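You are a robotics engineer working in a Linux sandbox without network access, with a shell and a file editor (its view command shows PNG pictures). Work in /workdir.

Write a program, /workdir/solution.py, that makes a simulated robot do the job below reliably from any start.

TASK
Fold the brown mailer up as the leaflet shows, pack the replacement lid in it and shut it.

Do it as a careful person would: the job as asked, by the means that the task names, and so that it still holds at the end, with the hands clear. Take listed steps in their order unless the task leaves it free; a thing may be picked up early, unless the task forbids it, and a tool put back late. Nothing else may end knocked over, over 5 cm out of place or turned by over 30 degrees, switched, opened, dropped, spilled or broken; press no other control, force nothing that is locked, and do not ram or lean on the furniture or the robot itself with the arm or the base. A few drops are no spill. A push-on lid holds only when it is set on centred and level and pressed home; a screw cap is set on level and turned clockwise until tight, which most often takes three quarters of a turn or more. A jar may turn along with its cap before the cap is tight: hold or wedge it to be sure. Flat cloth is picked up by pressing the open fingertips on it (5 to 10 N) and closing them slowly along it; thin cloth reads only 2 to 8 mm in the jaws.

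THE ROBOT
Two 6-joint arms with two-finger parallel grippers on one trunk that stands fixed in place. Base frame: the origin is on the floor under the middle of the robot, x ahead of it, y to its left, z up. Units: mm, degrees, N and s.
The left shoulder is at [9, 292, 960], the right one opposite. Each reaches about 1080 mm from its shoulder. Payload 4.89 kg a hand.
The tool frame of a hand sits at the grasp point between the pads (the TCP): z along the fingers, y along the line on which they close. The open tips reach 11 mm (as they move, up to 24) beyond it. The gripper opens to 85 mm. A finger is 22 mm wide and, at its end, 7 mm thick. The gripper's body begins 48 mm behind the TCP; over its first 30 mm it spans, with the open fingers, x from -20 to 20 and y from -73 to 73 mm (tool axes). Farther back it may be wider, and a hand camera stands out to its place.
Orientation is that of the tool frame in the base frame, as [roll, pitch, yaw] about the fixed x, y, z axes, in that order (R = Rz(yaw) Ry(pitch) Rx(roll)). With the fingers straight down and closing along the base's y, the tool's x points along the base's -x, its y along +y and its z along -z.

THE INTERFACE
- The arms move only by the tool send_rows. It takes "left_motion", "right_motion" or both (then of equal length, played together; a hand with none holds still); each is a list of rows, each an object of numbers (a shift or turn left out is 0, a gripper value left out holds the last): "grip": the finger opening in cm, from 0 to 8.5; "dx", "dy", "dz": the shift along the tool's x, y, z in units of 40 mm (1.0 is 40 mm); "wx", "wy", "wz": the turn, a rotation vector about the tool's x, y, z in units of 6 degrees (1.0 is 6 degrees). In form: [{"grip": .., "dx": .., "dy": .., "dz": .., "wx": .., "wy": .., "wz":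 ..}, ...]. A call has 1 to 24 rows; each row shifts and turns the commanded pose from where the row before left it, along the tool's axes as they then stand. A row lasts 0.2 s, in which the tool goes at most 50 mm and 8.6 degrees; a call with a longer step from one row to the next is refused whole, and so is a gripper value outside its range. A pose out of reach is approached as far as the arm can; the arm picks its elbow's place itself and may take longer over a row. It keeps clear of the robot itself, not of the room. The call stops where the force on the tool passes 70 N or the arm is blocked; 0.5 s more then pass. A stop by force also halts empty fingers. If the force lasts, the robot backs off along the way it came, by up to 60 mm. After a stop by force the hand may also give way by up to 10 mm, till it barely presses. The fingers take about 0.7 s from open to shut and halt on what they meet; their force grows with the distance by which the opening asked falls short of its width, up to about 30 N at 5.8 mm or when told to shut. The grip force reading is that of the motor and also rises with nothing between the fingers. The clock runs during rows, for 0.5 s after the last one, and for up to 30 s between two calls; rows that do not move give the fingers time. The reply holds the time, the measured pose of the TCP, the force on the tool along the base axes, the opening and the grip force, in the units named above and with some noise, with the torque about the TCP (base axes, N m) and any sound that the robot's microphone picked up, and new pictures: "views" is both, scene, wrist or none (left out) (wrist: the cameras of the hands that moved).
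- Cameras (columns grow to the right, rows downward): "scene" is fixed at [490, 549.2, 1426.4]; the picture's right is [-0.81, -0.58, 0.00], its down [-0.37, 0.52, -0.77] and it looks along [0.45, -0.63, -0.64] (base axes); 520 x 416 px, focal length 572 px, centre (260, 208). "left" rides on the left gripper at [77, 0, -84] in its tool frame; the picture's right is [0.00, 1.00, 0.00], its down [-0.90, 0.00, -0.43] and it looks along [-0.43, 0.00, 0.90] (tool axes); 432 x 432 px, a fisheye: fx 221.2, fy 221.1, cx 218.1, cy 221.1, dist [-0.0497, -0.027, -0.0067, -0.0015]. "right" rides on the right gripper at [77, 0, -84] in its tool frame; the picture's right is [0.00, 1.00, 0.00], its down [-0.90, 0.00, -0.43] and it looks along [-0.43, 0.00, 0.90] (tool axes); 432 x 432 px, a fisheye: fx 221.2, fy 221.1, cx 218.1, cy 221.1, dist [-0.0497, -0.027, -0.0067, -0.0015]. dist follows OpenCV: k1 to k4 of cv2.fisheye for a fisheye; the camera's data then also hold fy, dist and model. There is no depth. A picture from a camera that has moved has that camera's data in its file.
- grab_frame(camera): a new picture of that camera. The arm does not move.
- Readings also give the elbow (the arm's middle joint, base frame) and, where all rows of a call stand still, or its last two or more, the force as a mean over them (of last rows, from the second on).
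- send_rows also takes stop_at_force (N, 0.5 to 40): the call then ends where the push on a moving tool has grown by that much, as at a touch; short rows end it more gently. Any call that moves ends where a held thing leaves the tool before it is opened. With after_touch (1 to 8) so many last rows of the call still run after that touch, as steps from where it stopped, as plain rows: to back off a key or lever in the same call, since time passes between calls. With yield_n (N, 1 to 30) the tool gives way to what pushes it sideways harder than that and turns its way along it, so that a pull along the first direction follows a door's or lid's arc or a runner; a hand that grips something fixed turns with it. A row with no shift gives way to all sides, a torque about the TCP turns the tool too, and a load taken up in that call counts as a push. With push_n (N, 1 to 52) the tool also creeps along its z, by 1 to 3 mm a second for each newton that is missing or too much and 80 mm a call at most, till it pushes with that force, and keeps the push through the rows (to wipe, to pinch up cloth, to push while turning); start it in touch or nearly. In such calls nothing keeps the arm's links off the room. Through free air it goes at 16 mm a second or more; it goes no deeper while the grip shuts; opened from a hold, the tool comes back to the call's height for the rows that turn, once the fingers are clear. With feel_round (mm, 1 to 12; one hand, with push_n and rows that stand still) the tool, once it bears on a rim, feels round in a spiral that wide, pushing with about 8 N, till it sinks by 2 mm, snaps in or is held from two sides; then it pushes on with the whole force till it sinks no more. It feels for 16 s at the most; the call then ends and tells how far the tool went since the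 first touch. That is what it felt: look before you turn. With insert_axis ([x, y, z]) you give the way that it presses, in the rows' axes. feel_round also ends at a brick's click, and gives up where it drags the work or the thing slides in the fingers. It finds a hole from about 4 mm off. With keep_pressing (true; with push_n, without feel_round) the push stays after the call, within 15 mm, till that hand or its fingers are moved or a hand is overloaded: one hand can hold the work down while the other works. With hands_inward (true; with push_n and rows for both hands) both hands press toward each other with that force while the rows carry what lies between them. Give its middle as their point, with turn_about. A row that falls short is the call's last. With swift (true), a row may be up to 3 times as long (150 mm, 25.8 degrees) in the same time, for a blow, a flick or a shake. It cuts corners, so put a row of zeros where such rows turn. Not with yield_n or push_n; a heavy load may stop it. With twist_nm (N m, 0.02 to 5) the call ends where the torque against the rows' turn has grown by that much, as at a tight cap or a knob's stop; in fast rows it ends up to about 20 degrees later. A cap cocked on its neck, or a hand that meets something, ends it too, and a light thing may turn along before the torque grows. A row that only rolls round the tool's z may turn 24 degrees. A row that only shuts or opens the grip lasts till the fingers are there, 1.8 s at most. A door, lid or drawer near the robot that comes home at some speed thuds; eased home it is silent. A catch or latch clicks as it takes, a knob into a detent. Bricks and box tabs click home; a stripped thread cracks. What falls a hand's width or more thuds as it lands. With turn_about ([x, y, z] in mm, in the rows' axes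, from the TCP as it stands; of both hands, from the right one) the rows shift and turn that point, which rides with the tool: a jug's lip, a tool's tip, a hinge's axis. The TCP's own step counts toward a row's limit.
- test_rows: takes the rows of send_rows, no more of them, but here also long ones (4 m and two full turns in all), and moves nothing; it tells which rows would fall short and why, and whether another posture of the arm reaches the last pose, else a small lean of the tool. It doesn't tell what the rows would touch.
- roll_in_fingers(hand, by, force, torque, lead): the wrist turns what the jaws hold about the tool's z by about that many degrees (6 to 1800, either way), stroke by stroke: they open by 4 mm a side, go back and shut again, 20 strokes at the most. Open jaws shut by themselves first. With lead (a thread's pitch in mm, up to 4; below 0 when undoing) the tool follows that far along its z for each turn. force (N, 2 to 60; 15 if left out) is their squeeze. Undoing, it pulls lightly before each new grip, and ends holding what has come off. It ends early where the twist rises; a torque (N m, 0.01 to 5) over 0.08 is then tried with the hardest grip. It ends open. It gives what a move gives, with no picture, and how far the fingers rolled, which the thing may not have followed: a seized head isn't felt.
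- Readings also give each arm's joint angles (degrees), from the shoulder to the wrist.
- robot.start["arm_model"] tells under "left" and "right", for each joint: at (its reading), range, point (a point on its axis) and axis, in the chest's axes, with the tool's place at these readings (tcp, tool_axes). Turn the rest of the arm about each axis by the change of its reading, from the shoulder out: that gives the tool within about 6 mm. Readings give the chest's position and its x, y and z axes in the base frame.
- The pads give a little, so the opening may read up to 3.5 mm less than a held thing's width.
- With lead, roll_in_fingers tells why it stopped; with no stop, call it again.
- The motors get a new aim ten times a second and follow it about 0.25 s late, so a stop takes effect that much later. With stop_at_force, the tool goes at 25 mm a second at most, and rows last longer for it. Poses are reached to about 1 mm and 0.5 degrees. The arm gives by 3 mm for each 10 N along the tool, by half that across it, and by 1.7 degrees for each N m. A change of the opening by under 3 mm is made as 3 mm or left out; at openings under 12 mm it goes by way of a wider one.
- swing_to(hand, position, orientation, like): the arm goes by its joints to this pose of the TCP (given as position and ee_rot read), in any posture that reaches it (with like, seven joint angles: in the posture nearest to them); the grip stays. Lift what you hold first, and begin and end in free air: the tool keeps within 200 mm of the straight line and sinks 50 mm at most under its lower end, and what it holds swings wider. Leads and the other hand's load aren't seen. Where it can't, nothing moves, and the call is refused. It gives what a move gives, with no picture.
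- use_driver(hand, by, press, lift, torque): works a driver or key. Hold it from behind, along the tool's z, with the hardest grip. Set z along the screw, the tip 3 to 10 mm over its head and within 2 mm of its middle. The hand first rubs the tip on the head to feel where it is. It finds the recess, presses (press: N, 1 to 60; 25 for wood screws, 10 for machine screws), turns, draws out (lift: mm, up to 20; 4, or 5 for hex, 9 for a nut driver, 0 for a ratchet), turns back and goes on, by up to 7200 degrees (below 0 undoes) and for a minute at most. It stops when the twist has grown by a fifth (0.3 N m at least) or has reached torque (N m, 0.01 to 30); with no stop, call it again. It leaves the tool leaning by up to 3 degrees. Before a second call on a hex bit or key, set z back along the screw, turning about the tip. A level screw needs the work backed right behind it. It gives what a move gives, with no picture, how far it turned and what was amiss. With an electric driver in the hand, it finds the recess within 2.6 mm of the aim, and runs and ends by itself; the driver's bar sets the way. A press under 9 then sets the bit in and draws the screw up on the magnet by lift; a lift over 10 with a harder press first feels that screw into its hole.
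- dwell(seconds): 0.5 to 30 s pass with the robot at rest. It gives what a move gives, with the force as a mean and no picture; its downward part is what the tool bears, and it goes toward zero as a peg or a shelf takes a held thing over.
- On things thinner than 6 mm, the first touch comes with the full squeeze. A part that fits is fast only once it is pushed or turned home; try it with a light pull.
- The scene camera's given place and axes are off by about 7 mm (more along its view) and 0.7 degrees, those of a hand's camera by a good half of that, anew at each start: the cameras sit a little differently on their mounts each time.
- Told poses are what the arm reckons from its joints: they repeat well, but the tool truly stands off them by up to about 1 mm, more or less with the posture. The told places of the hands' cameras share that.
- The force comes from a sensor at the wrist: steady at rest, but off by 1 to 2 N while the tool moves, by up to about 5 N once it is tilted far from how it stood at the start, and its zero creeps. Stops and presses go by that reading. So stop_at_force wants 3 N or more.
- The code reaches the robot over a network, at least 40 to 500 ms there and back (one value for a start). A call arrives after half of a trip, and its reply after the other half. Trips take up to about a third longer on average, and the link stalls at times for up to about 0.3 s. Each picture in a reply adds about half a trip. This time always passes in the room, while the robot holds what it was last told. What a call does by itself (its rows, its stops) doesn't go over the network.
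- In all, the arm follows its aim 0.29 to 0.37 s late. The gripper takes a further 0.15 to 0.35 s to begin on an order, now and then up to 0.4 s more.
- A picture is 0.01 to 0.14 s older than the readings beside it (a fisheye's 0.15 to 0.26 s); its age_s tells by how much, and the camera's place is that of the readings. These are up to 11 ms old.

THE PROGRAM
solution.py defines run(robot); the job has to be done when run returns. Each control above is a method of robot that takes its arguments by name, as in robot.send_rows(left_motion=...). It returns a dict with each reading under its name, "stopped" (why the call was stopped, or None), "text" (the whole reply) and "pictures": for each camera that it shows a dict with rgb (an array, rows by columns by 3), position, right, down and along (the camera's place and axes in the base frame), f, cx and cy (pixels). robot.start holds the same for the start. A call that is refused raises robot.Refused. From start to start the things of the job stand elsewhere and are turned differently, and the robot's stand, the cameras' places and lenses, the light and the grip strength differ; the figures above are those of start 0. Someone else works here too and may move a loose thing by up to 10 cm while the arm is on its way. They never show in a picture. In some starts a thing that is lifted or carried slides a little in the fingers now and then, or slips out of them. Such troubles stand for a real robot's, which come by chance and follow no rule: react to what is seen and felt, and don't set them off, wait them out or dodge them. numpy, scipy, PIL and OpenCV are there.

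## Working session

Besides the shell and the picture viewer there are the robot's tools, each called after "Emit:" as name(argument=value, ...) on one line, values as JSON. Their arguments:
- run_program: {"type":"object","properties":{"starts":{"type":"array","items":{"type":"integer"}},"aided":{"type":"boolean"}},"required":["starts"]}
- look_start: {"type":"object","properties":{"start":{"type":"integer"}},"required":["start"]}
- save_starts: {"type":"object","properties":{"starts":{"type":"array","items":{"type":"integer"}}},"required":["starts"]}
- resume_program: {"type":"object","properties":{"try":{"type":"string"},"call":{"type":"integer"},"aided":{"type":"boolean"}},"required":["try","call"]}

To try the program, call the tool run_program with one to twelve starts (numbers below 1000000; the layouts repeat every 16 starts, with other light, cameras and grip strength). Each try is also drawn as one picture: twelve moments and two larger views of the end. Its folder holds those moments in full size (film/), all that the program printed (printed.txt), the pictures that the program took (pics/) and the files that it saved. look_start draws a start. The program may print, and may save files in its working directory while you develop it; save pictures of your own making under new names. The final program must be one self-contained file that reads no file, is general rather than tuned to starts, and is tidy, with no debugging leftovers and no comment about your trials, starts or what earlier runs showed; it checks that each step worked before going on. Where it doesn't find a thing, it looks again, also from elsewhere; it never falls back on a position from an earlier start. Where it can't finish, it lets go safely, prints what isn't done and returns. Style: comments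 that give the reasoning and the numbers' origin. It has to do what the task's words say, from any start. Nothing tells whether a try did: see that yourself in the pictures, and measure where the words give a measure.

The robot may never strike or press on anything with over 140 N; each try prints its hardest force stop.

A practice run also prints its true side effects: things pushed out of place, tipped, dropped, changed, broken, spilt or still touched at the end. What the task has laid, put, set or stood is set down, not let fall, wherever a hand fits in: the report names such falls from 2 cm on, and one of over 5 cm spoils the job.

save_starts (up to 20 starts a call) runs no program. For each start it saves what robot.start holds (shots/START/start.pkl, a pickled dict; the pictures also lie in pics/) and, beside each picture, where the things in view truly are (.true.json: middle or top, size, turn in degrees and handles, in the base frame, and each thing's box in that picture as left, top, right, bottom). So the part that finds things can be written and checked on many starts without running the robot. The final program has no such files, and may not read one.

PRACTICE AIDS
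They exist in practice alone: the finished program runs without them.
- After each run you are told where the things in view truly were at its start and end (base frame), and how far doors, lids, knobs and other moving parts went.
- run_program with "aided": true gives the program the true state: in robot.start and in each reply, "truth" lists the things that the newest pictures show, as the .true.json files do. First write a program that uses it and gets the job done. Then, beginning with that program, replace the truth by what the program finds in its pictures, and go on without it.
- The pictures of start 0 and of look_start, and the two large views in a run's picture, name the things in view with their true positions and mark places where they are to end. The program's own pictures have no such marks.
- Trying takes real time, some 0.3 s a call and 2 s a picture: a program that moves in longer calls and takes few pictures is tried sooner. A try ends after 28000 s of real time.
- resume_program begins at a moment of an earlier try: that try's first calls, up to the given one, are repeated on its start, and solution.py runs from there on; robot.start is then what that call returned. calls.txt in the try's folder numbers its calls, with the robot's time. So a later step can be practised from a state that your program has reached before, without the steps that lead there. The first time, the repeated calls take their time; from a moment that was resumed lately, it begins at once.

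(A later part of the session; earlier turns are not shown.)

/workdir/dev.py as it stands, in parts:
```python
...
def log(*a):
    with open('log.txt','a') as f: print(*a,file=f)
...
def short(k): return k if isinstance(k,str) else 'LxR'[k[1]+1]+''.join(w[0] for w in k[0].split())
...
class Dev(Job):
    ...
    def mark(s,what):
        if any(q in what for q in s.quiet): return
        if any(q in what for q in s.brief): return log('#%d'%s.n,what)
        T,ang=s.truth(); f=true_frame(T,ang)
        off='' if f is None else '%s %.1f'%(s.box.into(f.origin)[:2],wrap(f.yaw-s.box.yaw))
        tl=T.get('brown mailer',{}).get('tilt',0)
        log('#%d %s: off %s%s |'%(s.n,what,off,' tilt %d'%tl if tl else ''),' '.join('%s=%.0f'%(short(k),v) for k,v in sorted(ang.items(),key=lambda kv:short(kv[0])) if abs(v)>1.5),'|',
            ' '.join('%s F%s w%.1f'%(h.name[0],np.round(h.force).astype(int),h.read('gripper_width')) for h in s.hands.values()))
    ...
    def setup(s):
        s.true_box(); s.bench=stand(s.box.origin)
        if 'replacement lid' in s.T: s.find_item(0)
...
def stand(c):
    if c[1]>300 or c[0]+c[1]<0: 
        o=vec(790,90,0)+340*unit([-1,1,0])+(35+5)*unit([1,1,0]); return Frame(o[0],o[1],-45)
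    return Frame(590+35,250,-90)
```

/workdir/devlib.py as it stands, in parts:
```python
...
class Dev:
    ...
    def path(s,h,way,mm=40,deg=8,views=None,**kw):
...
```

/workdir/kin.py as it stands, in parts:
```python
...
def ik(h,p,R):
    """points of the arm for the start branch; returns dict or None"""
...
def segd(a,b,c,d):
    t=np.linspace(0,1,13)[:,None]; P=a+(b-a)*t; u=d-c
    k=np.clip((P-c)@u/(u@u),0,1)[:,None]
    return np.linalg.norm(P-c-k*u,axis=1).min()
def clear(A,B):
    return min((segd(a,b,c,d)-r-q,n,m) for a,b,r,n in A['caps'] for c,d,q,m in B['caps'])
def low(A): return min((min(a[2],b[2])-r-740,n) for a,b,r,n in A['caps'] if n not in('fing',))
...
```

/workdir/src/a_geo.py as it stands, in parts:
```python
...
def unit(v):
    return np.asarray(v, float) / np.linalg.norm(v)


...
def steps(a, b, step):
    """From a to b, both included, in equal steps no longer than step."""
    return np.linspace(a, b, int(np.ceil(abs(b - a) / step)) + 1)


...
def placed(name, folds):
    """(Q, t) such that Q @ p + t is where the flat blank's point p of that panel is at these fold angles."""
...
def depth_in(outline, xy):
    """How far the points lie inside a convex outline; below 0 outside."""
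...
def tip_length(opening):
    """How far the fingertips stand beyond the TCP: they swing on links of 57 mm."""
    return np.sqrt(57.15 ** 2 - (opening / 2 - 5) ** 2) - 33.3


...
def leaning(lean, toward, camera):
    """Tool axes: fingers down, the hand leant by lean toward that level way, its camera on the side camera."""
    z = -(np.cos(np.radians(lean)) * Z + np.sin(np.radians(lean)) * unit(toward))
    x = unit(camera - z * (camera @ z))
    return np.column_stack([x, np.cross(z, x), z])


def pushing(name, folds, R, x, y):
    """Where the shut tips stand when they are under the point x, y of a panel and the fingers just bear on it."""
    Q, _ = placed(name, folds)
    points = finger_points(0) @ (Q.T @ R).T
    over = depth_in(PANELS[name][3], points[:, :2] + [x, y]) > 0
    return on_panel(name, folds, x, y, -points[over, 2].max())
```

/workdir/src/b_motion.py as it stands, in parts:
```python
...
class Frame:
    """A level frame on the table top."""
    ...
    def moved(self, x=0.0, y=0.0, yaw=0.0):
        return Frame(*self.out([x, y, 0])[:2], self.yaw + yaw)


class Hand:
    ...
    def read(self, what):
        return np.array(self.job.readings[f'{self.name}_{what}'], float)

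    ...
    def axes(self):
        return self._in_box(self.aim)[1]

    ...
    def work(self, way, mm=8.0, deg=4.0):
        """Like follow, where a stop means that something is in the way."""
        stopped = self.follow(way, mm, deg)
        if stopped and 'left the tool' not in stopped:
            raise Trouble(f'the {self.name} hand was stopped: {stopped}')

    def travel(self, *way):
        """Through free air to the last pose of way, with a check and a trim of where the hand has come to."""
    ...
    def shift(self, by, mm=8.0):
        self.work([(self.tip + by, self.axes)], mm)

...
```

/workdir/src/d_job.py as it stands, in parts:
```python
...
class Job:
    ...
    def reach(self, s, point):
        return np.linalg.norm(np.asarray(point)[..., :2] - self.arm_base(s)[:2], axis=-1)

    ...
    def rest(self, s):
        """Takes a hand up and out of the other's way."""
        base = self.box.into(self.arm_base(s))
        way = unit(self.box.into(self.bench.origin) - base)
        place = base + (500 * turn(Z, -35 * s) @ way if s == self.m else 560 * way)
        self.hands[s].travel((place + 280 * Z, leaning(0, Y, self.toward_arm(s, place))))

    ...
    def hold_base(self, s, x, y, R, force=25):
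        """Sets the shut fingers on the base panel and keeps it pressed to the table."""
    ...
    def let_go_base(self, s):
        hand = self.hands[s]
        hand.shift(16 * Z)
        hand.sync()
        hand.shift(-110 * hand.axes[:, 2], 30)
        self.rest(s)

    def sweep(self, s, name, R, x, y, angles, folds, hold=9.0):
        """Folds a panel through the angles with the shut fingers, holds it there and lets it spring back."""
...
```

View /workdir/start0/pics/000_scene.png

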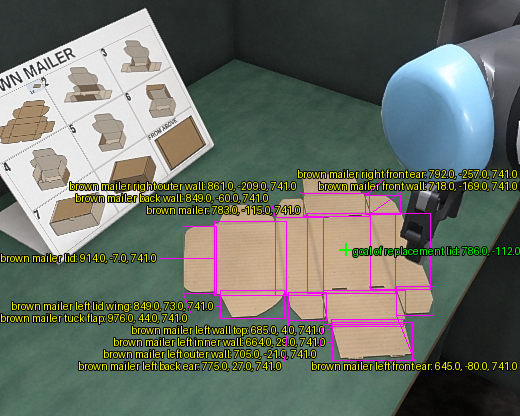

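View /workdir/runs/021_start3/film.png

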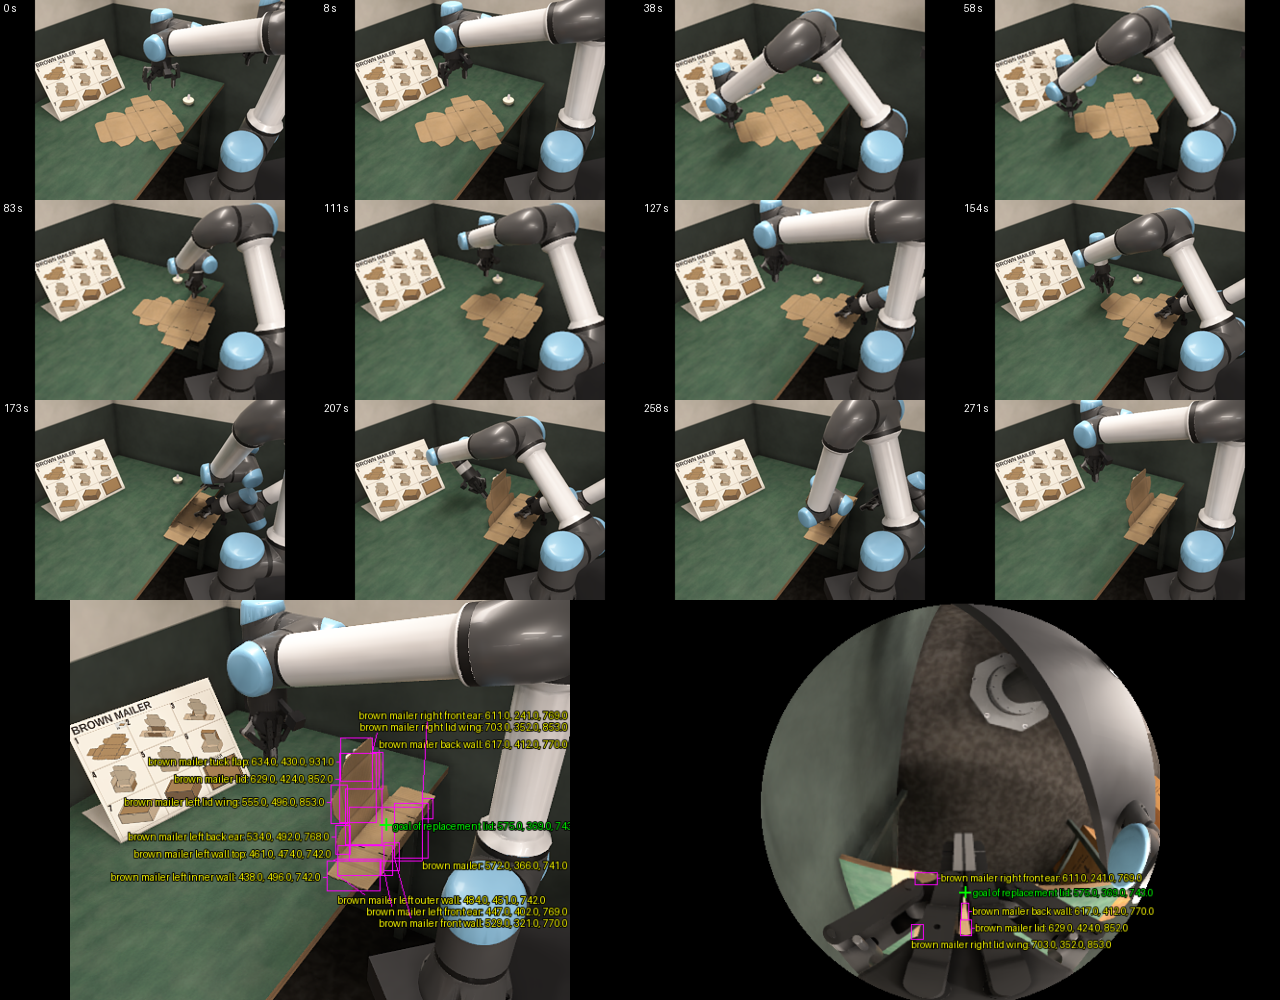

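```bash
cd /workdir && cat kin.py cam.py; python3 -c "
import json;d=json.load(open('shots/3/pics/000_scene.true.json')) if __import__('os').path.exists('shots/3/pics/000_scene.true.json') else None
print(d if d is None else json.dumps(d)[:1800])"; ls shots/3 shots/3/pics
```

```text
import numpy as np
from devlib import *
SG={'left':1,'right':-1}
def ik(h,p,R):
    """points of the arm for the start branch; returns dict or None"""
    s=SG[h]; B=np.array([60,420*s,960.]); z=R[:,2]; W=p-242*z
    d=W-B; r=np.hypot(d[0],d[1])
    if r<140: return None
    az=np.arctan2(d[1],d[0])+s*np.arcsin(134/r)
    f=np.array([np.cos(az),np.sin(az),0]); lat=np.array([-f[1],f[0],0]); inb=-s*lat
    a5=np.cross(z,lat); n=np.linalg.norm(a5)
    if n<0.2: return None
    a5/=n            # wrist-2 axis, pointing from wrist 1 to wrist 2
    W2=W-100*a5; W1=W2-127*inb
    q=W1-B; x=q@f; y=q[2]; L=np.hypot(x,y)
    if L>816.5 or L<40: return dict(ok=False,L=L)
    flex=np.arccos(np.clip((L*L-425**2-392.2**2)/(2*425*392.2),-1,1))
    el=np.arctan2(y,x)+np.arctan2(392.2*np.sin(flex),425+392.2*np.cos(flex))
    E=B+425*(np.cos(el)*f+np.array([0,0,np.sin(el)]))
    q2=90-np.degrees(el); q7=np.degrees(np.arctan2(R[:,1]@a5,-(R[:,0]@a5)))*-s
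    caps=[(B+138*inb,E+138*inb,58,'upper'),(E+150*inb,E-40*inb,58,'elbow'),(E+7*inb,W1,45,'fore'),(W1-20*inb,W2,45,'w1'),(W2-20*a5,W,45,'w2'),(W-20*z,p-100*z,42,'w3'),
      (p-68*z+45*R[:,1],p-68*z-45*R[:,1],25,'link'),(p-60*z,p+10*z,15,'fing'),(p-97*z,p-97*z+80*R[:,0],22,'cam')]
    return dict(ok=np.degrees(flex)<=164 and -95<=q2<=112,L=L,flex=np.degrees(flex),q1=-s*np.degrees(az),q2=q2,q7=q7,caps=caps,E=E+138*inb,W=W,W1=W1)
def segd(a,b,c,d):
    t=np.linspace(0,1,13)[:,None]; P=a+(b-a)*t; u=d-c
    k=np.clip((P-c)@u/(u@u),0,1)[:,None]
    return np.linalg.norm(P-c-k*u,axis=1).min()
def clear(A,B):
    return min((segd(a,b,c,d)-r-q,n,m) for a,b,r,n in A['caps'] for c,d,q,m in B['caps'])
def low(A): return min((min(a[2],b[2])-r-740,n) for a,b,r,n in A['caps'] if n not in('fing',))
if __name__=='__main__':
    import pickle
    for k in (0,3,5):
        s=pickle.load(open('shots/%d/start.pkl'%k,'rb'))
        for h in SG:
            a=ik(h,np.array(s[h+'_position']),rpy(s[h+'_ee_rot']))
            print(h,s[h+'_joint angles'],s[h+'_elbow'],'|',np.array([a['q1'],a['q2'],a['flex'],a['q7']]),a['E'])
import numpy as np, cv2
def project(pic, P):
    P=np.asarray(P,float)
    d=P-np.asarray(pic['position'],float)
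    x=d@np.asarray(pic['right'],float); y=d@np.asarray(pic['down'],float); z=d@np.asarray(pic['along'],float)
    if pic.get('model')=='fisheye':
        r=np.hypot(x,y); th=np.arctan2(r,z); k=pic['dist']; t2=th*th
        td=th*(1+t2*(k[0]+t2*(k[1]+t2*(k[2]+t2*k[3]))))
        s=td/np.maximum(r,1e-9)
        u=pic['cx']+pic['f']*x*s; v=pic['cy']+pic['fy']*y*s
        bad=th>1.35
    else:
        u=pic['cx']+pic['f']*x/z; v=pic['cy']+pic['f']*y/z; bad=z<=0
    u=np.where(bad,-1e4,u); v=np.where(bad,-1e4,v)
    return np.stack([u,v],-1)
def warp(pic,P):
    uv=project(pic,P).astype(np.float32)
    return cv2.remap(pic['rgb'],uv[...,0]-0.5,uv[...,1]-0.5,cv2.INTER_LINEAR)
{"time_s": 0.0, "things": [{"name": "brown mailer", "centre": [598.0, 566.0, 741.0], "size": [186.0, 113.0, 3.0], "yaw": 8.0, "tilt": 0, "foot_top_z": [740.0, 743.0], "box": [210, 221, 284, 277]}, {"name": "replacement lid", "centre": [691.0, 350.0, 756.0], "size": [73.0, 59.0, 32.0], "yaw": 157.0, "tilt": 0, "foot_top_z": [740.0, 772.0], "box": [307, 196, 331, 220]}, {"name": "brown mailer inside", "top": [597.0, 570.0, 743.0], "size": [142.0, 86.0], "yaw": 8.0}, {"name": "brown mailer left wall top", "centre": [444.0, 544.0, 741.0], "moves": "turns", "axis": [-0.14, 0.99, 0.0], "pivot": [448.0, 545.0, 741.0], "now": 0.0, "shut_open": [90.0, 0.0], "box": [248, 281, 294, 295]}, {"name": "brown mailer left outer wall", "centre": [476.0, 549.0, 741.0], "moves": "turns", "axis": [-0.14, 0.99, 0.0], "pivot": [505.0, 553.0, 741.0], "now": -0.0, "shut_open": [90.0, 0.0], "box": [237, 265, 295, 295]}, {"name": "brown mailer left inner wall", "centre": [413.0, 540.0, 741.0], "handles": [[392.0, 537.0, 741.0]], "moves": "turns", "axis": [-0.14, 0.99, 0.0], "pivot": [441.0, 544.0, 741.0], "now": 0.0, "shut_open": [90.0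, 0.0], "box": [249, 282, 305, 313]}, {"name": "brown mailer left back ear", "centre": [472.0, 633.0, 741.0], "handles": [[453.0, 627.0, 741.0]], "moves": "turns", "axis": [-0.14, 0.99, 0.0], "pivot": [497.0, 639.0, 741.0], "now": 0.0, "shut_open": [90.0, 0.0], "box": [213, 277, 243, 297]}, {"name": "brown mailer left front ear", "centre": [496.0, 467.0, 741.0], "handles": [[476.0, 468.0, 741.0]], "moves": "turns", "axis": [-0.14, 0.99, 0.0], "pivot": [521.0, 468.0, 741.0], "now": -0.0, "shut_open": [90.0, 0.0], "box": [284, 258, 310, 278]}, {"name": "brown mailer back wall", "centre": [586.0, 651.0, 741.0], "moves": "turns", "axis": [0.99, 0.14, 0.0], "pivot": [590
shots/3:
pics
start.pkl

shots/3/pics:
000_left.json
000_left.png
000_left.true.json
000_right.json
000_right.png
000_right.true.json
000_scene.json
000_scene.png
000_scene.true.json
```

```bash
cd /workdir && cat > chk.py <<'EOF'
# offline checks: reach, arm-arm, gripper vs panels
import kin
from dev import *
STANDS={'A':Frame(625,250,-90),'B':stand((600,500))}
def boxpts(x0,x1,y0,y1,b0,b1,st=4):
    g=np.array(np.meshgrid(steps(x0,x1,st),steps(y0,y1,st),steps(b0,b1,st))).reshape(3,-1).T
    m=(g[:,0]==x0)|(g[:,0]==x1)|(g[:,1]==y0)|(g[:,1]==y1)|(g[:,2]==b0)|(g[:,2]==b1)
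    return g[m]*[1,1,-1]
def cloud(w):
    """gripper surface points in tool axes from the tips; dict part->points"""
    t=tip_length(w); out={}
    f=[]
    for b in np.arange(0,39,1.5):
        th=np.interp(b,[0,5,8,38],[6.5,7,13,13])
        for sy in(-1,1):
            for x in np.linspace(-11,11,9):
                for y in np.linspace(0,th,5): f.append([x,sy*(w/2+y),-b])
    out['fing']=np.array(f); f=[]
    for b in np.arange(39,t+100,3):
        hw=np.interp(b,[38,48,t+68,t+80,t+100],[w/2+13,w/2+30,65+w/10,65,43])
        for sy in(-1,1):
            for x in np.linspace(-19.5,19.5,7)*min(1,.6+(b-39)/30):
                for y in np.linspace(w/2 if b<t+52 else 0,hw,9): f.append([x,sy*y,-b])
    out['link']=np.array(f)
    a=np.radians(np.arange(0,360,10)); out['body']=np.array([[40*np.cos(q),42*np.sin(q),-b] for q in a for b in np.arange(t+80,t+200,6)])
    out['box']=boxpts(-58,-30,-17,17,t+85,t+130,6); out['cam']=boxpts(40,100,-15,15,t+80,t+115,6)
    return out
def gaps(tip,R,w,folds,skip=()):
    res=[]
    for part,P in cloud(w).items():
        W=tip+P@R.T
        for n,p in PANELS.items():
            if n in skip: continue
            Q,t=placed(n,folds); L=(W-t)@Q
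            d=depth_in(p[3],L[:,:2]); dz=np.abs(L[:,2]-1.5)-1.5
            g=np.where((d>0)&(dz<0),-np.minimum(d,3),np.hypot(np.maximum(-d,0),np.maximum(dz,0))).min()
            res.append((g,part,short(n)))
    return sorted(res)
def arm(st,s,tip,R,w=0,box=None):
    b=STANDS[st] if box is None else STANDS[st].moved(*box); Rw=b.axes@R
    return kin.ik('left' if s<0 else 'right',b.out(tip)-Rw[:,2]*tip_length(w),Rw)
def wallB(A):
    return min(min((a-vec(790,90,0))@unit([-1,1,0]),(b-vec(790,90,0))@unit([-1,1,0]))+60-r for a,b,r,n in A['caps'])
def show(tag,s,tip,R,w=0,folds=None,other=None,skip=(),box=None):
    o='%-14s %s '%(tag,np.round(tip).astype(int))
    for st in 'AB':
        A=arm(st,s,tip,R,w,box)
        if A is None or 'caps' not in A: o+='| %s FAR %s '%(st,A and round(A['L'])); continue
        o+='| %s%s L%d q7 %d low %d'%(st,'' if A['ok'] else '!',A['L'],A['q7'],kin.low(A)[0])
        if st=='B' and s>0: o+=' wall %d'%wallB(A)
        if other is not None:
            Bq=arm(st,-s,*other,box=box)
            if Bq and 'caps' in Bq: c=kin.clear(A,Bq); o+=' cl %d %s/%s'%c
        o+=' '
    if folds is not None: o+='| '+' '.join('%s-%s %.0f'%(p,n,g) for g,p,n in gaps(tip,R,w,folds,skip)[:3])
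    print(o)
def az(a,s=1): return vec(s*np.cos(np.radians(a)),np.sin(np.radians(a)),0)
EOF
cat > t1.py <<'EOF'
from chk import *
F={'front':82,'back':78,'lid':4,'flap':16}
for s in (-1,1):
    Rh=leaning(35,az(-60,-s),az(-60,-s)); th=vec(-s*40,12,9)
    show('holder',-s,th,Rh,0,F,skip=['base'])
    for name,R,x,y in [('front ear',leaning(35,az(-50,s),az(-50,s)),126,-84),('back ear',leaning(40,az(-50,s),az(-50,s)),128,78)]:
        for a in (0,30,60,90,125):
            f={**F,(name,s):a}
            if name=='back ear': f['front ear',s]=74
            show('%s %d'%(name,a),s,pushing((name,s),f,R,s*x,y),R,0,f,(th,Rh))
EOF
python3 t1.py
```

```text
holder         [40 12  9] | A L617 q7 8 low 39 | B L703 q7 -29 low 39 wall 86 | link-front 0 cam-front 9 cam-Rfe 9
front ear 0    [-126  -75   27] | A L255 q7 -64 low 57 cl 126 fing/link | B! L104 q7 -17 low 57 cl 126 fing/link | fing-Lfe 0 link-Lfe 25 fing-Lo 26
front ear 30   [-127  -52   30] | A L280 q7 -63 low 60 cl 118 link/link | B L118 q7 -19 low 60 cl 118 link/link | fing-Lfe -3 fing-Lo 21 link-Lfe 24
front ear 60   [-118  -35   32] | A L297 q7 -60 low 63 cl 104 link/link | B L138 q7 -18 low 63 cl 104 link/link | fing-Lfe -3 link-front 19 link-Lfe 20
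front ear 90   [-104  -24   34] | A L308 q7 -57 low 64 cl 88 link/link | B L159 q7 -16 low 64 cl 88 link/link | fing-Lfe 0 link-front 11 link-Lfe 17
front ear 125  [-80 -23  34] | A L309 q7 -54 low 64 cl 65 link/link | B L181 q7 -12 low 64 cl 65 link/link | fing-Lfe 0 link-front 1 link-Lfe 3
back ear 0     [-128  111   12] | A L441 q7 -54 low 30 cl 133 link/link | B L247 q7 -26 low 30 cl 133 link/link | link-Lbe -3 box-Lw -0 link-Lw 6
back ear 30    [-135   62   22] | A L390 q7 -57 low 41 cl 121 link/link | B L196 q7 -26 low 41 cl 121 link/link | fing-Lbe 0 link-Lbe 8 fing-Lo 12
back ear 60    [-123   37   28] | A L362 q7 -57 low 46 cl 105 link/link | B L181 q7 -23 low 46 cl 105 link/link | fing-Lbe 0 link-Lbe 15 fing-Lo 18
back ear 90    [-103   24   30] | A L347 q7 -55 low 49 cl 85 link/link | B L185 q7 -19 low 49 cl 85 link/link | fing-Lbe 0 link-Lfe 7 fing-Lfe 8
back ear 125   [-76  25  30] | A L348 q7 -51 low 49 cl 57 link/link | B L209 q7 -15 low 49 cl 57 link/link | fing-Lbe -3 link-Lfe 5 fing-Lfe 13
holder         [-40  12   9] | A L341 q7 -34 low 39 | B L253 q7 2 low 39 | link-front 0 cam-front 9 cam-Lfe 9
front ear 0    [126 -75  27] | A L485 q7 -2 low 57 cl 126 fing/link | B L621 q7 -48 low 57 wall 10 cl 126 fing/link | fing-Rfe 0 link-Rfe 25 fing-Ro 26
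front ear 30   [127 -52  30] | A L499 q7 -3 low 60 cl 118 link/link | B L644 q7 -47 low 60 wall 8 cl 118 link/link | fing-Rfe -3 fing-Ro 21 link-Rfe 24
front ear 60   [118 -35  32] | A L517 q7 -4 low 63 cl 104 link/link | B L661 q7 -46 low 63 wall 15 cl 104 link/link | fing-Rfe -3 link-front 19 link-Rfe 20
front ear 90   [104 -24  34] | A L535 q7 -3 low 64 cl 88 link/link | B L672 q7 -45 low 64 wall 26 cl 88 link/link | fing-Rfe 0 link-front 11 link-Rfe 17
front ear 125  [ 80 -23  34] | A L554 q7 -2 low 64 cl 65 link/link | B L674 q7 -43 low 64 wall 46 cl 65 link/link | fing-Rfe 0 link-front 1 link-Rfe 3
back ear 0     [128 111  12] | A L609 q7 -9 low 30 cl 133 link/link | B L801 q7 -44 low 30 wall -8 cl 133 link/link | link-Rbe -3 box-Rw -0 link-Rw 6
back ear 30    [135  62  22] | A L565 q7 -8 low 41 cl 121 link/link | B L751 q7 -45 low 41 wall -12 cl 121 link/link | fing-Rbe 0 link-Rbe 8 fing-Ro 12
back ear 60    [123  37  28] | A L553 q7 -7 low 46 cl 105 link/link | B L724 q7 -45 low 46 wall -1 cl 105 link/link | fing-Rbe 0 link-Rbe 15 fing-Ro 18
back ear 90    [103  24  30] | A L558 q7 -5 low 49 cl 85 link/link | B L711 q7 -43 low 49 wall 15 cl 85 link/link | fing-Rbe 0 link-Rfe 7 fing-Rfe 8
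back ear 125   [76 25 30] | A L579 q7 -3 low 49 cl 57 link/link | B L712 q7 -41 low 49 wall 39 cl 57 link/link | fing-Rbe -3 link-Rfe 5 fing-Rfe 13
```

```bash
cd /workdir && cat >> chk.py <<'EOF'
from scipy.spatial import cKDTree
import functools
cloud=functools.lru_cache(None)(cloud)
def allpts(tip,R,w): return tip+np.vstack(list(cloud(w).values()))[::2]@R.T
def armclear(A,B):
    hand=('link','fing','cam','w3')
    return min((kin.segd(a,b,c,d)-r-q,n,m) for a,b,r,n in A['caps'] for c,d,q,m in B['caps'] if not(n in hand[:3] and m in hand) and not (m in hand[:3] and n in hand))
def score(s,tip,R,w,folds,other,skip=(),tree=None,stands='AB',box=None):
    """dict of margins (mm-like)"""
    m={}
    for st in stands:
        A=arm(st,s,tip,R,w,box)
        if A is None or 'caps' not in A: return {'reach'+st:-99}
        m['far'+st]=(810-A['L'])/2; m['near'+st]=(A['L']-150)/2; m['q7'+st]=(165-abs(A['q7'])); m['low'+st]=kin.low(A)[0]
        if st=='B': m['wall']=wallB(A)/2
        if other is not None:
            Bq=arm(st,-s,*other,box=box); c=armclear(A,Bq); m['arms%s %s/%s'%(st,c[1],c[2])]=c[0]/2
    if other is not None:
        tree=tree or cKDTree(allpts(*other)); m['hands']=tree.query(allpts(tip,R,w),distance_upper_bound=120)[0].min()/2
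    if folds is not None:
        for g,p,n in gaps(tip,R,w,folds):
            if n in skip and p=='fing': continue
            m[p+'-'+n]=g*1.5; break
    return m
def worst(m,n=3): return ' '.join('%s=%.0f'%(k,v) for k,v in sorted(m.items(),key=lambda kv:kv[1])[:n])
EOF
cat > t1.py <<'EOF'
from chk import *
import itertools,sys
F={'front':82,'back':78,'lid':4,'flap':16}
H=(vec(0,18,9),leaning(35,-Y,-Y),0)
print(worst(score(1,*H,F,None,skip=['base']),6))
tree=cKDTree(allpts(*H))
for s in (-1,1):
  for name,x,y in [('front ear',126,-82),('back ear',128,80)]:
    res=[]
    for lean,a,c in itertools.product((10,20,30,40),(-30,0,30),(-180,-135,-90,-45,0)):
        R=leaning(lean,az(a,s),az(c)); M={}
        for ang in (0,60,118):
            f={**F,(name,s):ang}
            if name=='back ear': f['front ear',s]=72
            m=score(-1,pushing((name,s),f,R,s*x,y),R,0,f,H,skip=[short((name,s))],tree=tree)
            for k,v in m.items(): M[k+'@%d'%ang]=v
            if min(M.values())<-5: break
        res.append((min(M.values()),lean,a,c,worst(M)))
    print(name,s)
    for r in sorted(res)[::-1][:5]: print('  ',r[1:])
EOF
time python3 t1.py
```

```text
body-front=22 lowA=40 lowB=40 farB=49 farA=57 wall=71
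front ear -1
   (30, 30, 0, 'link-Lw@118=11 hands@118=11 link-Lfe@0=14')
   (30, 30, -180, 'link-Lw@118=11 hands@118=11 link-Lfe@0=14')
   (30, 30, -45, 'hands@118=10 link-Lfe@0=13 link-Lw@118=22')
   (20, 0, -180, 'hands@118=9 nearB@0=19 link-Lfe@0=20')
   (40, 30, -45, 'link-Lfe@0=9 link-Lw@118=12 hands@118=14')
back ear -1
   (30, -30, -180, 'box-Lw@0=8 hands@118=13 link-Lw@60=17')
   (30, -30, 0, 'cam-Lw@0=8 hands@118=10 link-Lw@60=17')
   (40, 0, -90, 'link-Lw@0=8 box-Lw@118=9 hands@118=18')
   (40, -30, 0, 'link-Lbe@0=7 link-Lfe@118=10 hands@118=13')
   (40, -30, -180, 'link-Lbe@0=7 link-Lfe@118=10 hands@118=16')
front ear 1
   (40, 30, 0, 'armsA w3/w1@0=-4 link-Rw@118=-4 armsA link/w1@60=3')
   (40, 30, -180, 'armsA w3/w1@0=-4 link-Rw@118=-4 armsA link/w1@60=3')
   (40, 30, -45, 'armsA w3/w1@0=-4 box-Rw@118=5 armsA link/w1@60=6')
   (40, 30, -90, 'armsA cam/w1@118=-10 armsA cam/w1@60=-5 armsA w3/w1@0=-3')
   (30, 30, -90, 'armsA w3/w1@0=-15 armsB cam/w1@0=10 link-Rfe@0=15')
back ear 1
   (30, 0, -45, 'link-Rw@0=-3 armsA w2/fore@118=-2 box-Rw@118=0')
   (40, 30, 0, 'body-Rw@118=-4 box-Rw@60=-1 armsA fore/w3@0=22')
   (40, 30, -45, 'body-Rw@118=-4 link-Rw@0=6 body-Rw@60=14')
   (40, 30, -90, 'link-Rw@60=-4 body-Rw@118=-4 link-Rw@0=1')
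   (40, 30, -135, 'link-Rw@60=-4 body-Rw@118=-4 cam-Rw@0=17')
real	0m14.790s
user	0m14.795s
sys	0m0.088s
```

```bash
cd /workdir && cat > t1.py <<'EOF'
from chk import *
import itertools,sys
F={'front':82,'back':78,'lid':4,'flap':16}
# (side, worker, stands)
for s,wk,st in ((-1,-1,'AB'),(1,1,'A'),(1,-1,'B')):
  H=(vec(-s*40,18,9),leaning(35,-Y,-Y),0)
  print('holder',s,wk,st,worst(score(-wk,*H,F,None,skip=['base'],stands=st),4))
  tree=cKDTree(allpts(*H))
  for name,x,y in [('front ear',126,-82),('back ear',128,80)]:
    res=[]
    for lean,a,c in itertools.product((0,10,20,30,40),(-45,-30,-15,0,30),(-180,-135,-110,-90,-70,-45,0)):
        if lean==0 and a: continue
        R=leaning(lean,az(a,s),az(c,s)); M={}
        for ang in (0,60,118):
            f={**F,(name,s):ang}
            if name=='back ear': f['front ear',s]=72
            m=score(wk,pushing((name,s),f,R,s*x,y),R,0,f,H,skip=[short((name,s))],tree=tree,stands=st)
            for k,v in m.items(): M[k+'@%d'%ang]=v
            if min(M.values())<0: break
        res.append((min(M.values()),lean,a,c,worst(M)))
    print(name,s)
    for r in sorted(res)[::-1][:6]: print('  ',r[1:])
EOF
time python3 t1.py
```

```text
holder -1 -1 AB body-front=22 lowA=40 lowB=40 farB=53
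front ear -1
   (20, 0, -90, 'nearB@0=19 link-Lfe@0=19 hands@118=21')
   (20, 0, 0, 'nearB@0=19 link-Lfe@0=20 link-Lfe@118=25')
   (20, 0, -180, 'nearB@0=19 link-Lfe@0=20 hands@118=21')
   (20, 0, -70, 'nearB@0=19 hands@118=20 link-Lfe@0=21')
   (20, 0, -110, 'nearB@0=18 hands@118=20 link-Lfe@0=20')
   (20, 0, -45, 'nearB@0=17 hands@118=20 link-Lfe@0=22')
back ear -1
   (40, -15, -45, 'link-Lbe@0=13 link-Lfe@118=25 fing-Lo@60=29')
   (40, -15, -135, 'link-Lw@0=11 link-Lfe@118=14 link-Lw@60=25')
   (30, -30, 0, 'box-Lw@0=8 link-Lw@60=17 link-Lw@118=19')
   (30, -30, -180, 'cam-Lw@0=8 link-Lw@60=17 link-Lw@118=19')
   (40, 0, -90, 'link-Lw@0=8 box-Lw@118=9 link-Lw@60=27')
   (40, -15, -180, 'link-Lw@118=8 cam-Lw@0=11 link-Lw@60=26')
holder 1 1 A body-front=22 lowA=40 nearA=101 q7A=165
front ear 1
   (40, -15, -110, 'link-Rfe@0=27 link-Rfe@118=29 hands@118=31')
   (40, -15, -135, 'fing-front@118=27 link-Rfe@0=28 hands@118=31')
   (30, -15, -135, 'hands@118=27 link-Rfe@0=27 link-Rfe@118=28')
   (30, -15, -110, 'hands@118=26 link-Rfe@0=27 link-Rfe@118=27')
   (30, -15, -90, 'link-Rfe@118=25 link-Rfe@0=27 hands@118=27')
   (40, -15, -90, 'link-Rfe@0=25 link-Rfe@118=27 hands@118=31')
back ear 1
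   (40, -15, -45, 'link-Rbe@0=13 link-Rfe@118=25 fing-Ro@60=29')
   (40, -15, -135, 'link-Rw@0=11 link-Rfe@118=14 link-Rw@60=25')
   (30, -30, 0, 'box-Rw@0=8 link-Rw@60=17 link-Rw@118=19')
   (30, -30, -180, 'cam-Rw@0=8 link-Rw@60=17 link-Rw@118=19')
   (40, 0, -90, 'link-Rw@0=8 box-Rw@118=9 link-Rw@60=27')
   (40, -15, -180, 'link-Rw@118=8 cam-Rw@0=11 link-Rw@60=26')
holder 1 -1 B body-front=22 lowB=40 farB=44 wall=81
front ear 1
   (30, 0, -70, 'link-Rfe@0=24 armsB cam/w1@0=24 hands@118=26')
   (30, 0, -180, 'armsB link/w1@0=23 link-Rfe@0=24 link-Rfe@118=28')
   (40, -15, -70, 'armsB link/w1@0=22 link-Rfe@118=25 link-Rfe@0=25')
   (40, 0, -90, 'link-Rfe@0=22 armsB cam/w1@0=22 armsB cam/w1@118=24')
   (40, 0, -180, 'link-Rfe@0=21 wall@0=24 wall@60=28')
   (40, 0, -70, 'link-Rfe@0=21 wall@0=24 armsB link/w1@0=28')
back ear 1
   (40, -15, -45, 'link-Rbe@0=13 link-Rfe@118=25 wall@0=26')
   (40, -15, -135, 'link-Rw@0=11 link-Rfe@118=14 link-Rw@60=25')
   (30, -30, 0, 'box-Rw@0=8 q7B@60=13 q7B@118=15')
   (30, -30, -180, 'cam-Rw@0=8 link-Rw@60=17 link-Rw@118=19')
   (40, 0, -90, 'link-Rw@0=8 box-Rw@118=9 wall@0=23')
   (40, -15, -180, 'link-Rw@118=8 cam-Rw@0=11 link-Rw@60=26')
real	0m40.812s
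user	0m40.951s
sys	0m0.048s
```

```bash
cd /workdir && cat > t1.py <<'EOF'
from chk import *
import itertools,sys
F={'front':82,'back':78,'lid':4,'flap':16}
for s in(1,-1): F['front ear',s]=F['back ear',s]=72
print('--- (a)')
for s,wk,st,H in ((1,1,'A',(vec(-40,18,9),leaning(35,-Y,-Y),0)),(1,1,'B',(vec(-40,18,9),leaning(35,-Y,-Y),0)),(1,1,'B',(vec(-20,0,5),leaning(15,-X,-X),0)),
     (-1,1,'B',(vec(0,0,5),leaning(0,X,-X),0)),(-1,1,'A',(vec(0,0,5),leaning(0,X,-Y),0)),
     (-1,-1,'A',(vec(40,18,9),leaning(35,-Y,-Y),0)),(-1,-1,'B',(vec(40,18,9),leaning(35,-Y,-Y),0))):
    print('side',s,'wk',wk,st,'holder',worst(score(-wk,*H,F,None,skip=['base'],stands=st),3))
    for lean,a in ((45,-90),(35,-90),(35,-70),(35,-110),(45,-60)):
        R=leaning(lean,az(a,s),az(a,s)); M={}
        for ang in (0,45,90):
            f={**F,('outer',s):ang}
            m=score(wk,pushing(('outer',s),f,R,s*135,-57),R,0,f,H,skip=[short(('outer',s))],stands=st)
            for k,v in m.items(): M[k+'@%d'%ang]=v
        print('    ',lean,a,worst(M,4))
EOF
time python3 t1.py
```

```text
--- (a)
side 1 wk 1 A holder link-Lfe=5 lowA=40 nearA=101
     45 -90 lowA@0=-9 fing-Rfe@90=1 fing-Rt@0=5 fing-Rt@45=11
     35 -90 fing-Rfe@90=-1 fing-Rt@0=5 fing-Rt@45=9 lowA@0=11
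     35 -70 fing-Rfe@90=2 lowA@0=4 fing-Rt@0=5 fing-Rt@45=9
     35 -110 link-front@0=-4 fing-Rfe@90=1 lowA@0=4 fing-Rt@45=8
     45 -60 lowA@0=-17 fing-Rfe@90=-4 fing-Rt@0=5 fing-Rt@45=9
side 1 wk 1 B holder link-Lfe=5 lowB=40 nearB=78
     45 -90 lowB@0=-9 fing-Rfe@90=1 fing-Rt@0=5 fing-Rt@45=11
     35 -90 fing-Rfe@90=-1 fing-Rt@0=5 fing-Rt@45=9 lowB@0=11
     35 -70 fing-Rfe@90=2 lowB@0=4 fing-Rt@0=5 fing-Rt@45=9
     35 -110 link-front@0=-4 fing-Rfe@90=1 lowB@0=4 fing-Rt@45=8
     45 -60 lowB@0=-17 fing-Rfe@90=-4 wall@0=2 wall@45=3
side 1 wk 1 B holder link-lid=10 lowB=69 nearB=93
     45 -90 lowB@0=-9 fing-Rfe@90=1 fing-Rt@0=5 fing-Rt@45=11
     35 -90 fing-Rfe@90=-1 fing-Rt@0=5 fing-Rt@45=9 lowB@0=11
     35 -70 fing-Rfe@90=2 lowB@0=4 fing-Rt@0=5 fing-Rt@45=9
     35 -110 link-front@0=-4 fing-Rfe@90=1 lowB@0=4 fing-Rt@45=8
     45 -60 lowB@0=-17 fing-Rfe@90=-4 wall@0=2 wall@45=3
side -1 wk 1 B holder link-lid=11 lowB=72 q7B=112
     45 -90 lowB@0=-9 fing-Lfe@90=1 fing-Lt@0=5 fing-Lt@45=11
     35 -90 fing-Lfe@90=-1 fing-Lt@0=5 armsB w3/w2@90=9 fing-Lt@45=9
     35 -70 fing-Lfe@90=2 lowB@0=4 fing-Lt@0=5 fing-Lt@45=9
     35 -110 link-front@0=-4 fing-Lfe@90=1 armsB w3/w2@90=3 lowB@0=4
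     45 -60 lowB@0=-17 fing-Lfe@90=-4 fing-Lt@0=5 fing-Lt@45=9
side -1 wk 1 A holder box-lid=25 lowA=72 q7A=161
     45 -90 lowA@0=-9 fing-Lfe@90=1 fing-Lt@0=5 armsA w1/cam@0=9
     35 -90 armsA fore/w2@90=-7 armsA w1/w2@45=-5 fing-Lfe@90=-1 armsA w1/cam@0=2
     35 -70 reachA@0=-99 reachA@45=-99 armsA w1/w2@90=-31 fing-Lfe@90=2
     35 -110 link-front@0=-4 fing-Lfe@90=1 armsA w3/w2@90=2 lowA@0=4
     45 -60 reachA@0=-99 reachA@45=-99 reachA@90=-99
side -1 wk -1 A holder link-Rfe=5 lowA=40 farA=74
     45 -90 lowA@0=-9 fing-Lfe@90=1 fing-Lt@0=5 fing-Lt@45=11
     35 -90 fing-Lfe@90=-1 fing-Lt@0=5 fing-Lt@45=9 lowA@0=11
     35 -70 fing-Lfe@90=2 lowA@0=4 fing-Lt@0=5 fing-Lt@45=9
     35 -110 link-front@0=-4 fing-Lfe@90=1 lowA@0=4 fing-Lt@45=8
     45 -60 lowA@0=-17 fing-Lfe@90=-4 fing-Lt@0=5 fing-Lt@45=9
side -1 wk -1 B holder link-Rfe=5 lowB=40 farB=53
     45 -90 lowB@0=-9 fing-Lfe@90=1 fing-Lt@0=5 fing-Lt@45=11
     35 -90 fing-Lfe@90=-1 fing-Lt@0=5 fing-Lt@45=9 lowB@0=11
     35 -70 nearB@45=-6 fing-Lfe@90=2 lowB@0=4 nearB@0=4
     35 -110 link-front@0=-4 fing-Lfe@90=1 lowB@0=4 fing-Lt@45=8
     45 -60 lowB@0=-17 nearB@45=-14 nearB@90=-7 fing-Lfe@90=-4
real	0m3.034s
user	0m3.157s
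sys	0m0.048s
```

```bash
cd /workdir
python3 - <<'EOF'
import re
p='/workdir/src/d_job.py'; s=open(p).read()
s+='''
    def worker(self, side):
        """The hand that can lean out over that side: its own, unless that arm is at full stretch already."""
        return side if self.reach(side, self.box.origin) < 905 else -side

    def begin_side(self, s, side):
        """Hand s waits over that side while the other one comes in under it and presses the base down."""
        self.hands[s].travel((vec(side * 210, -20, 290), leaning(20, side * X, -Y), 0))
        self.hold_base(-s, -side * 45, 18, leaning(35, -Y, -Y))

    def end_side(self, s, side):
        self.hands[s].travel((vec(side * 210, -20, 290), leaning(20, side * X, -Y)))
        self.let_go_base(-s)
        self.rest(s)

    def fold_ears(self, side):
        s = self.worker(side)
        hand, folds = self.hands[s], {'front': 82, 'back': 78}
        self.begin_side(s, side)
        for ear, y, R in (('front ear', -82, leaning(28, side * X, vec(side * 0.34, -0.94, 0))),
                          ('back ear', 80, leaning(40, vec(side * 0.97, -0.26, 0), vec(side, -1, 0)))):
            name = ear, side
            first = pushing(name, {**folds, name: -8}, R, side * 126, y) + np.sign(y) * 10 * Y
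            hand.travel((first + vec(side * 70, 0, 90), R), (first + vec(side * 50, 0, 5), R), (first, R))
            way = self.sweep(s, name, R, side * 126, y, steps(0, 120, 8), folds)
            hand.work(way[:7:-1] + [(way[8][0] + vec(side * 25, 0, 0) - 90 * R[:, 2], R)], 15)
            self.mark(f'{name} done')
        self.end_side(s, side)

    def raise_side(self, side):
        hand, name, R = self.hands[side], ('outer', side), leaning(40, -Y, -Y)
        self.begin_side(side, side)
        first = pushing(name, {}, R, side * 135, -57)
        hand.travel((first + vec(0, -70, 90), R), (first + vec(0, -30, -3), R), (first - 3 * Z, R))
        way = self.sweep(side, name, R, side * 135, -57, steps(0, 90, 6), {})
        hand.work(way[:5:-1] + [(way[6][0] + vec(0, -40, 0), R), (way[6][0] + vec(0, -90, 90), R)], 15)
        self.mark(f'{name} done')
        self.end_side(side, side)

    def roll_side(self, side, second):
        s = self.worker(side)
        hand, opening = self.hands[s], 46.0
        if second:
            hand.travel((vec(side * 210, -20, 290), leaning(20, side * X, -Y), 0))
            self.grip_wall(-s, -side)
        else:
            self.begin_side(s, side)

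        def pose(x, z, lean, at, width=opening):
            """The inner (at = -1) or outer (at = 1) pad's tip at x, z."""
            across = vec(np.cos(np.radians(lean)), 0, -np.sin(np.radians(lean)))
            return (vec(x, 0, z) - at * width / 2 * across) * [side, 1, 1], leaning(lean, side * X, -Y), width

        hand.travel(pose(225, 130, 30, -1), pose(195, 55, 30, -1))
        hand.work([pose(SIDE_X + 8 + 100 * np.cos(a), 100 * np.sin(a), 30, -1) for a in np.radians(steps(40, 90, 10))])
        self.mark('chain upright')
        hand.work([pose(x, z, 30, -1) for x, z in ((85, 101), (70, 95), (60, 82), (56, 66))], 5)
        self.mark('inner level')
        hand.work([pose(95.5, z, lean, 1) for z, lean in ((42, 30), (32, 22), (22, 14))], 4, 2)
        self.mark('inner down')
        for width, lean in ((38, 11), (30, 8), (24, 5), (18, 2), (12, 0)):
            hand.work([pose(95.5, 22, lean, 1, width)[:2] + (hand.opening,)] * 2 + [pose(95.5, 22, lean, 1, width)] * 3)
            self.mark(f'width {width}')
        hand.work([(vec(side * 90, 0, 22), hand.axes, 0)] * 5)
        self.mark('pinched')
        hand.work([(vec(side * 90, 0, 22), hand.axes, 30)] * 5)
        hand.shift(80 * Z, 20)
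        self.mark('let go')
        self.end_side(s, side)
'''
open(p,'w').write(s)
EOF
cat > solution.py <<'EOF'
import sys,time
sys.path.insert(0,'/workdir')
from dev import *
def run(robot):
    j=Dev(robot); j.setup()
    for h in j.hands.values(): h.opening=0
    try:
        j.fold_ears(1); j.fold_ears(-1); j.mark('ears')
        j.raise_side(-1); j.raise_side(1); j.mark('outer')
        j.roll_side(1,False)
    except Trouble as e: log('TROUBLE',e); j.mark('trouble')
EOF
```

```text
(no output)
```

Emit:
resume_program(try="021_start3", call=194, aided=true)

```text
start 3: the program ran to its end; ended at 314 s after 31 calls; force stops 0; side effects: post box is still touched; picture: runs/022_start3/film.png
truly, at the start (base frame, mm): brown mailer middle [598.0, 566.0, 741.0], turned 8.0 degrees; replacement lid middle [691.0, 350.0, 756.0], turned 157.0 degrees; brown mailer inside top [597.0, 570.0, 743.0], turned 8.0 degrees; brown mailer left wall top middle [444.0, 544.0, 741.0], turned to 0.0 degrees (shut 90.0, open 0.0); brown mailer left outer wall middle [476.0, 549.0, 741.0], turned to -0.0 degrees (shut 90.0, open 0.0); brown mailer left inner wall middle [413.0, 540.0, 741.0], turned to 0.0 degrees (shut 90.0, open 0.0); brown mailer left back ear middle [472.0, 633.0, 741.0], turned to 0.0 degrees (shut 90.0, open 0.0); brown mailer left front ear middle [496.0, 467.0, 741.0], turned to -0.0 degrees (shut 90.0, open 0.0); brown mailer back wall middle [586.0, 651.0, 741.0], turned to -0.0 degrees (shut 90.0, open 0.0); brown mailer left lid wing middle [471.0, 720.0, 741.0], turned to 0.0 degrees (shut 90.0, open 0.0); brown mailer front wall middle [610.0, 482.0, 741.0], turned to 0.0 degrees (shut 90.0, open 0.0); brown mailer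 lid middle [574.0, 734.0, 741.0], turned to -0.0 degrees (shut 90.0, open 0.0); brown mailer right outer wall middle [719.0, 584.0, 741.0], turned to -0.0 degrees (shut 90.0, open 0.0); brown mailer right back ear middle [699.0, 666.0, 741.0], turned to 0.0 degrees (shut 90.0, open 0.0); brown mailer tuck flap middle [562.0, 814.0, 741.0], turned to -0.0 degrees (shut 90.0, open 0.0); brown mailer right front ear middle [723.0, 499.0, 741.0], turned to -0.0 degrees (shut 90.0, open 0.0)
truly, at the end (base frame, mm): brown mailer middle [572.0, 367.0, 741.0], turned -44.0 degrees; replacement lid middle [920.0, 339.0, 756.0], turned 163.0 degrees; brown mailer inside top [575.0, 369.0, 743.0], turned -44.0 degrees; brown mailer back wall middle [617.0, 412.0, 770.0], turned to 75.2 degrees (shut 90.0, open 0.0); brown mailer front wall middle [529.0, 322.0, 770.0], turned to 77.9 degrees (shut 90.0, open 0.0); brown mailer left outer wall middle [485.0, 452.0, 742.0], turned to 0.2 degrees (shut 90.0, open 0.0); brown mailer left back ear middle [535.0, 492.0, 768.0], turned to 0.0 degrees (shut 90.0, open 0.0); brown mailer left front ear middle [447.0, 402.0, 769.0], turned to -0.1 degrees (shut 90.0, open 0.0); brown mailer right lid wing middle [703.0, 353.0, 852.0], turned to -0.0 degrees (shut 90.0, open 0.0); brown mailer left wall top middle [462.0, 475.0, 742.0], turned to 0.0 degrees (shut 90.0, open 0.0); brown mailer lid middle [629.0, 425.0, 852.0], turned to 4.1 degrees (shut 90.0, open 0.0); brown mailer left lid wing middle [556.0, 497.0, 852.0], turned to 0.0 degrees (shut 90.0, open 0.0); brown mailer right back ear middle [699.0, 332.0, 768.0], turned to 0.0 degrees (shut 90.0, open 0.0); brown mailer left inner wall middle [439.0, 497.0, 742.0],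 turned to -0.0 degrees (shut 90.0, open 0.0); brown mailer right inner wall middle [706.0, 236.0, 742.0], turned to 0.1 degrees (shut 90.0, open 0.0); brown mailer right front ear middle [616.0, 269.0, 773.0], turned to 67.8 degrees (shut 90.0, open 0.0)
truly, parts that move: brown mailer left wall top turns from 90 (shut) to 0 (open) degrees: 0 at the start, 0 to 0 on the way, 0 at the end; brown mailer left outer wall turns from 90 (shut) to 0 (open) degrees: -0 at the start, -0 to 0.2 on the way, 0.2 at the end; brown mailer left inner wall turns from 90 (shut) to 0 (open) degrees: 0 at the start, 0 to 0 on the way, -0 at the end; brown mailer left back ear turns from 90 (shut) to 0 (open) degrees: 0 at the start, 0 to 0.1 on the way, 0 at the end; brown mailer left front ear turns from 90 (shut) to 0 (open) degrees: -0 at the start, -0.1 to -0 on the way, -0.1 at the end; brown mailer back wall turns from 90 (shut) to 0 (open) degrees: -0 at the start, -0.1 to 132.4 on the way, 75.2 at the end; brown mailer left lid wing turns from 90 (shut) to 0 (open) degrees: 0 at the start, 0 to 0 on the way, 0 at the end; brown mailer front wall turns from 90 (shut) to 0 (open) degrees: 0 at the start, 0 to 133.9 on the way, 77.9 at the end
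```

```bash
cd /workdir && ./lastlog 220
```

```text
/workdir/runs/022_start3/
#23 ('front ear', 1) held: off [-0.4  0.7] -0.0 | Rfe=116 back=75 front=82 lid=4 | l F[1 0 1] w0.0 r F[ 2 -5 24] w0.0
#27 ('front ear', 1) done: off [-0.4  0.7] -0.0 | Rfe=68 back=75 front=78 lid=4 | l F[ 0 -1  1] w0.0 r F[ 2 -4 24] w0.0
   STOP stopped in row 5 (left hand): the arm was blocked; the commanded pose is now the measured one
TROUBLE the left hand was stopped: stopped in row 5 (left hand): the arm was blocked; the commanded pose is now the measured one
#31 trouble: off [-0.4  0.8] 0.1 | Rfe=68 back=75 front=78 lid=4 | l F[ 0 -1  1] w0.0 r F[ 0 -1  1] w0.0
```

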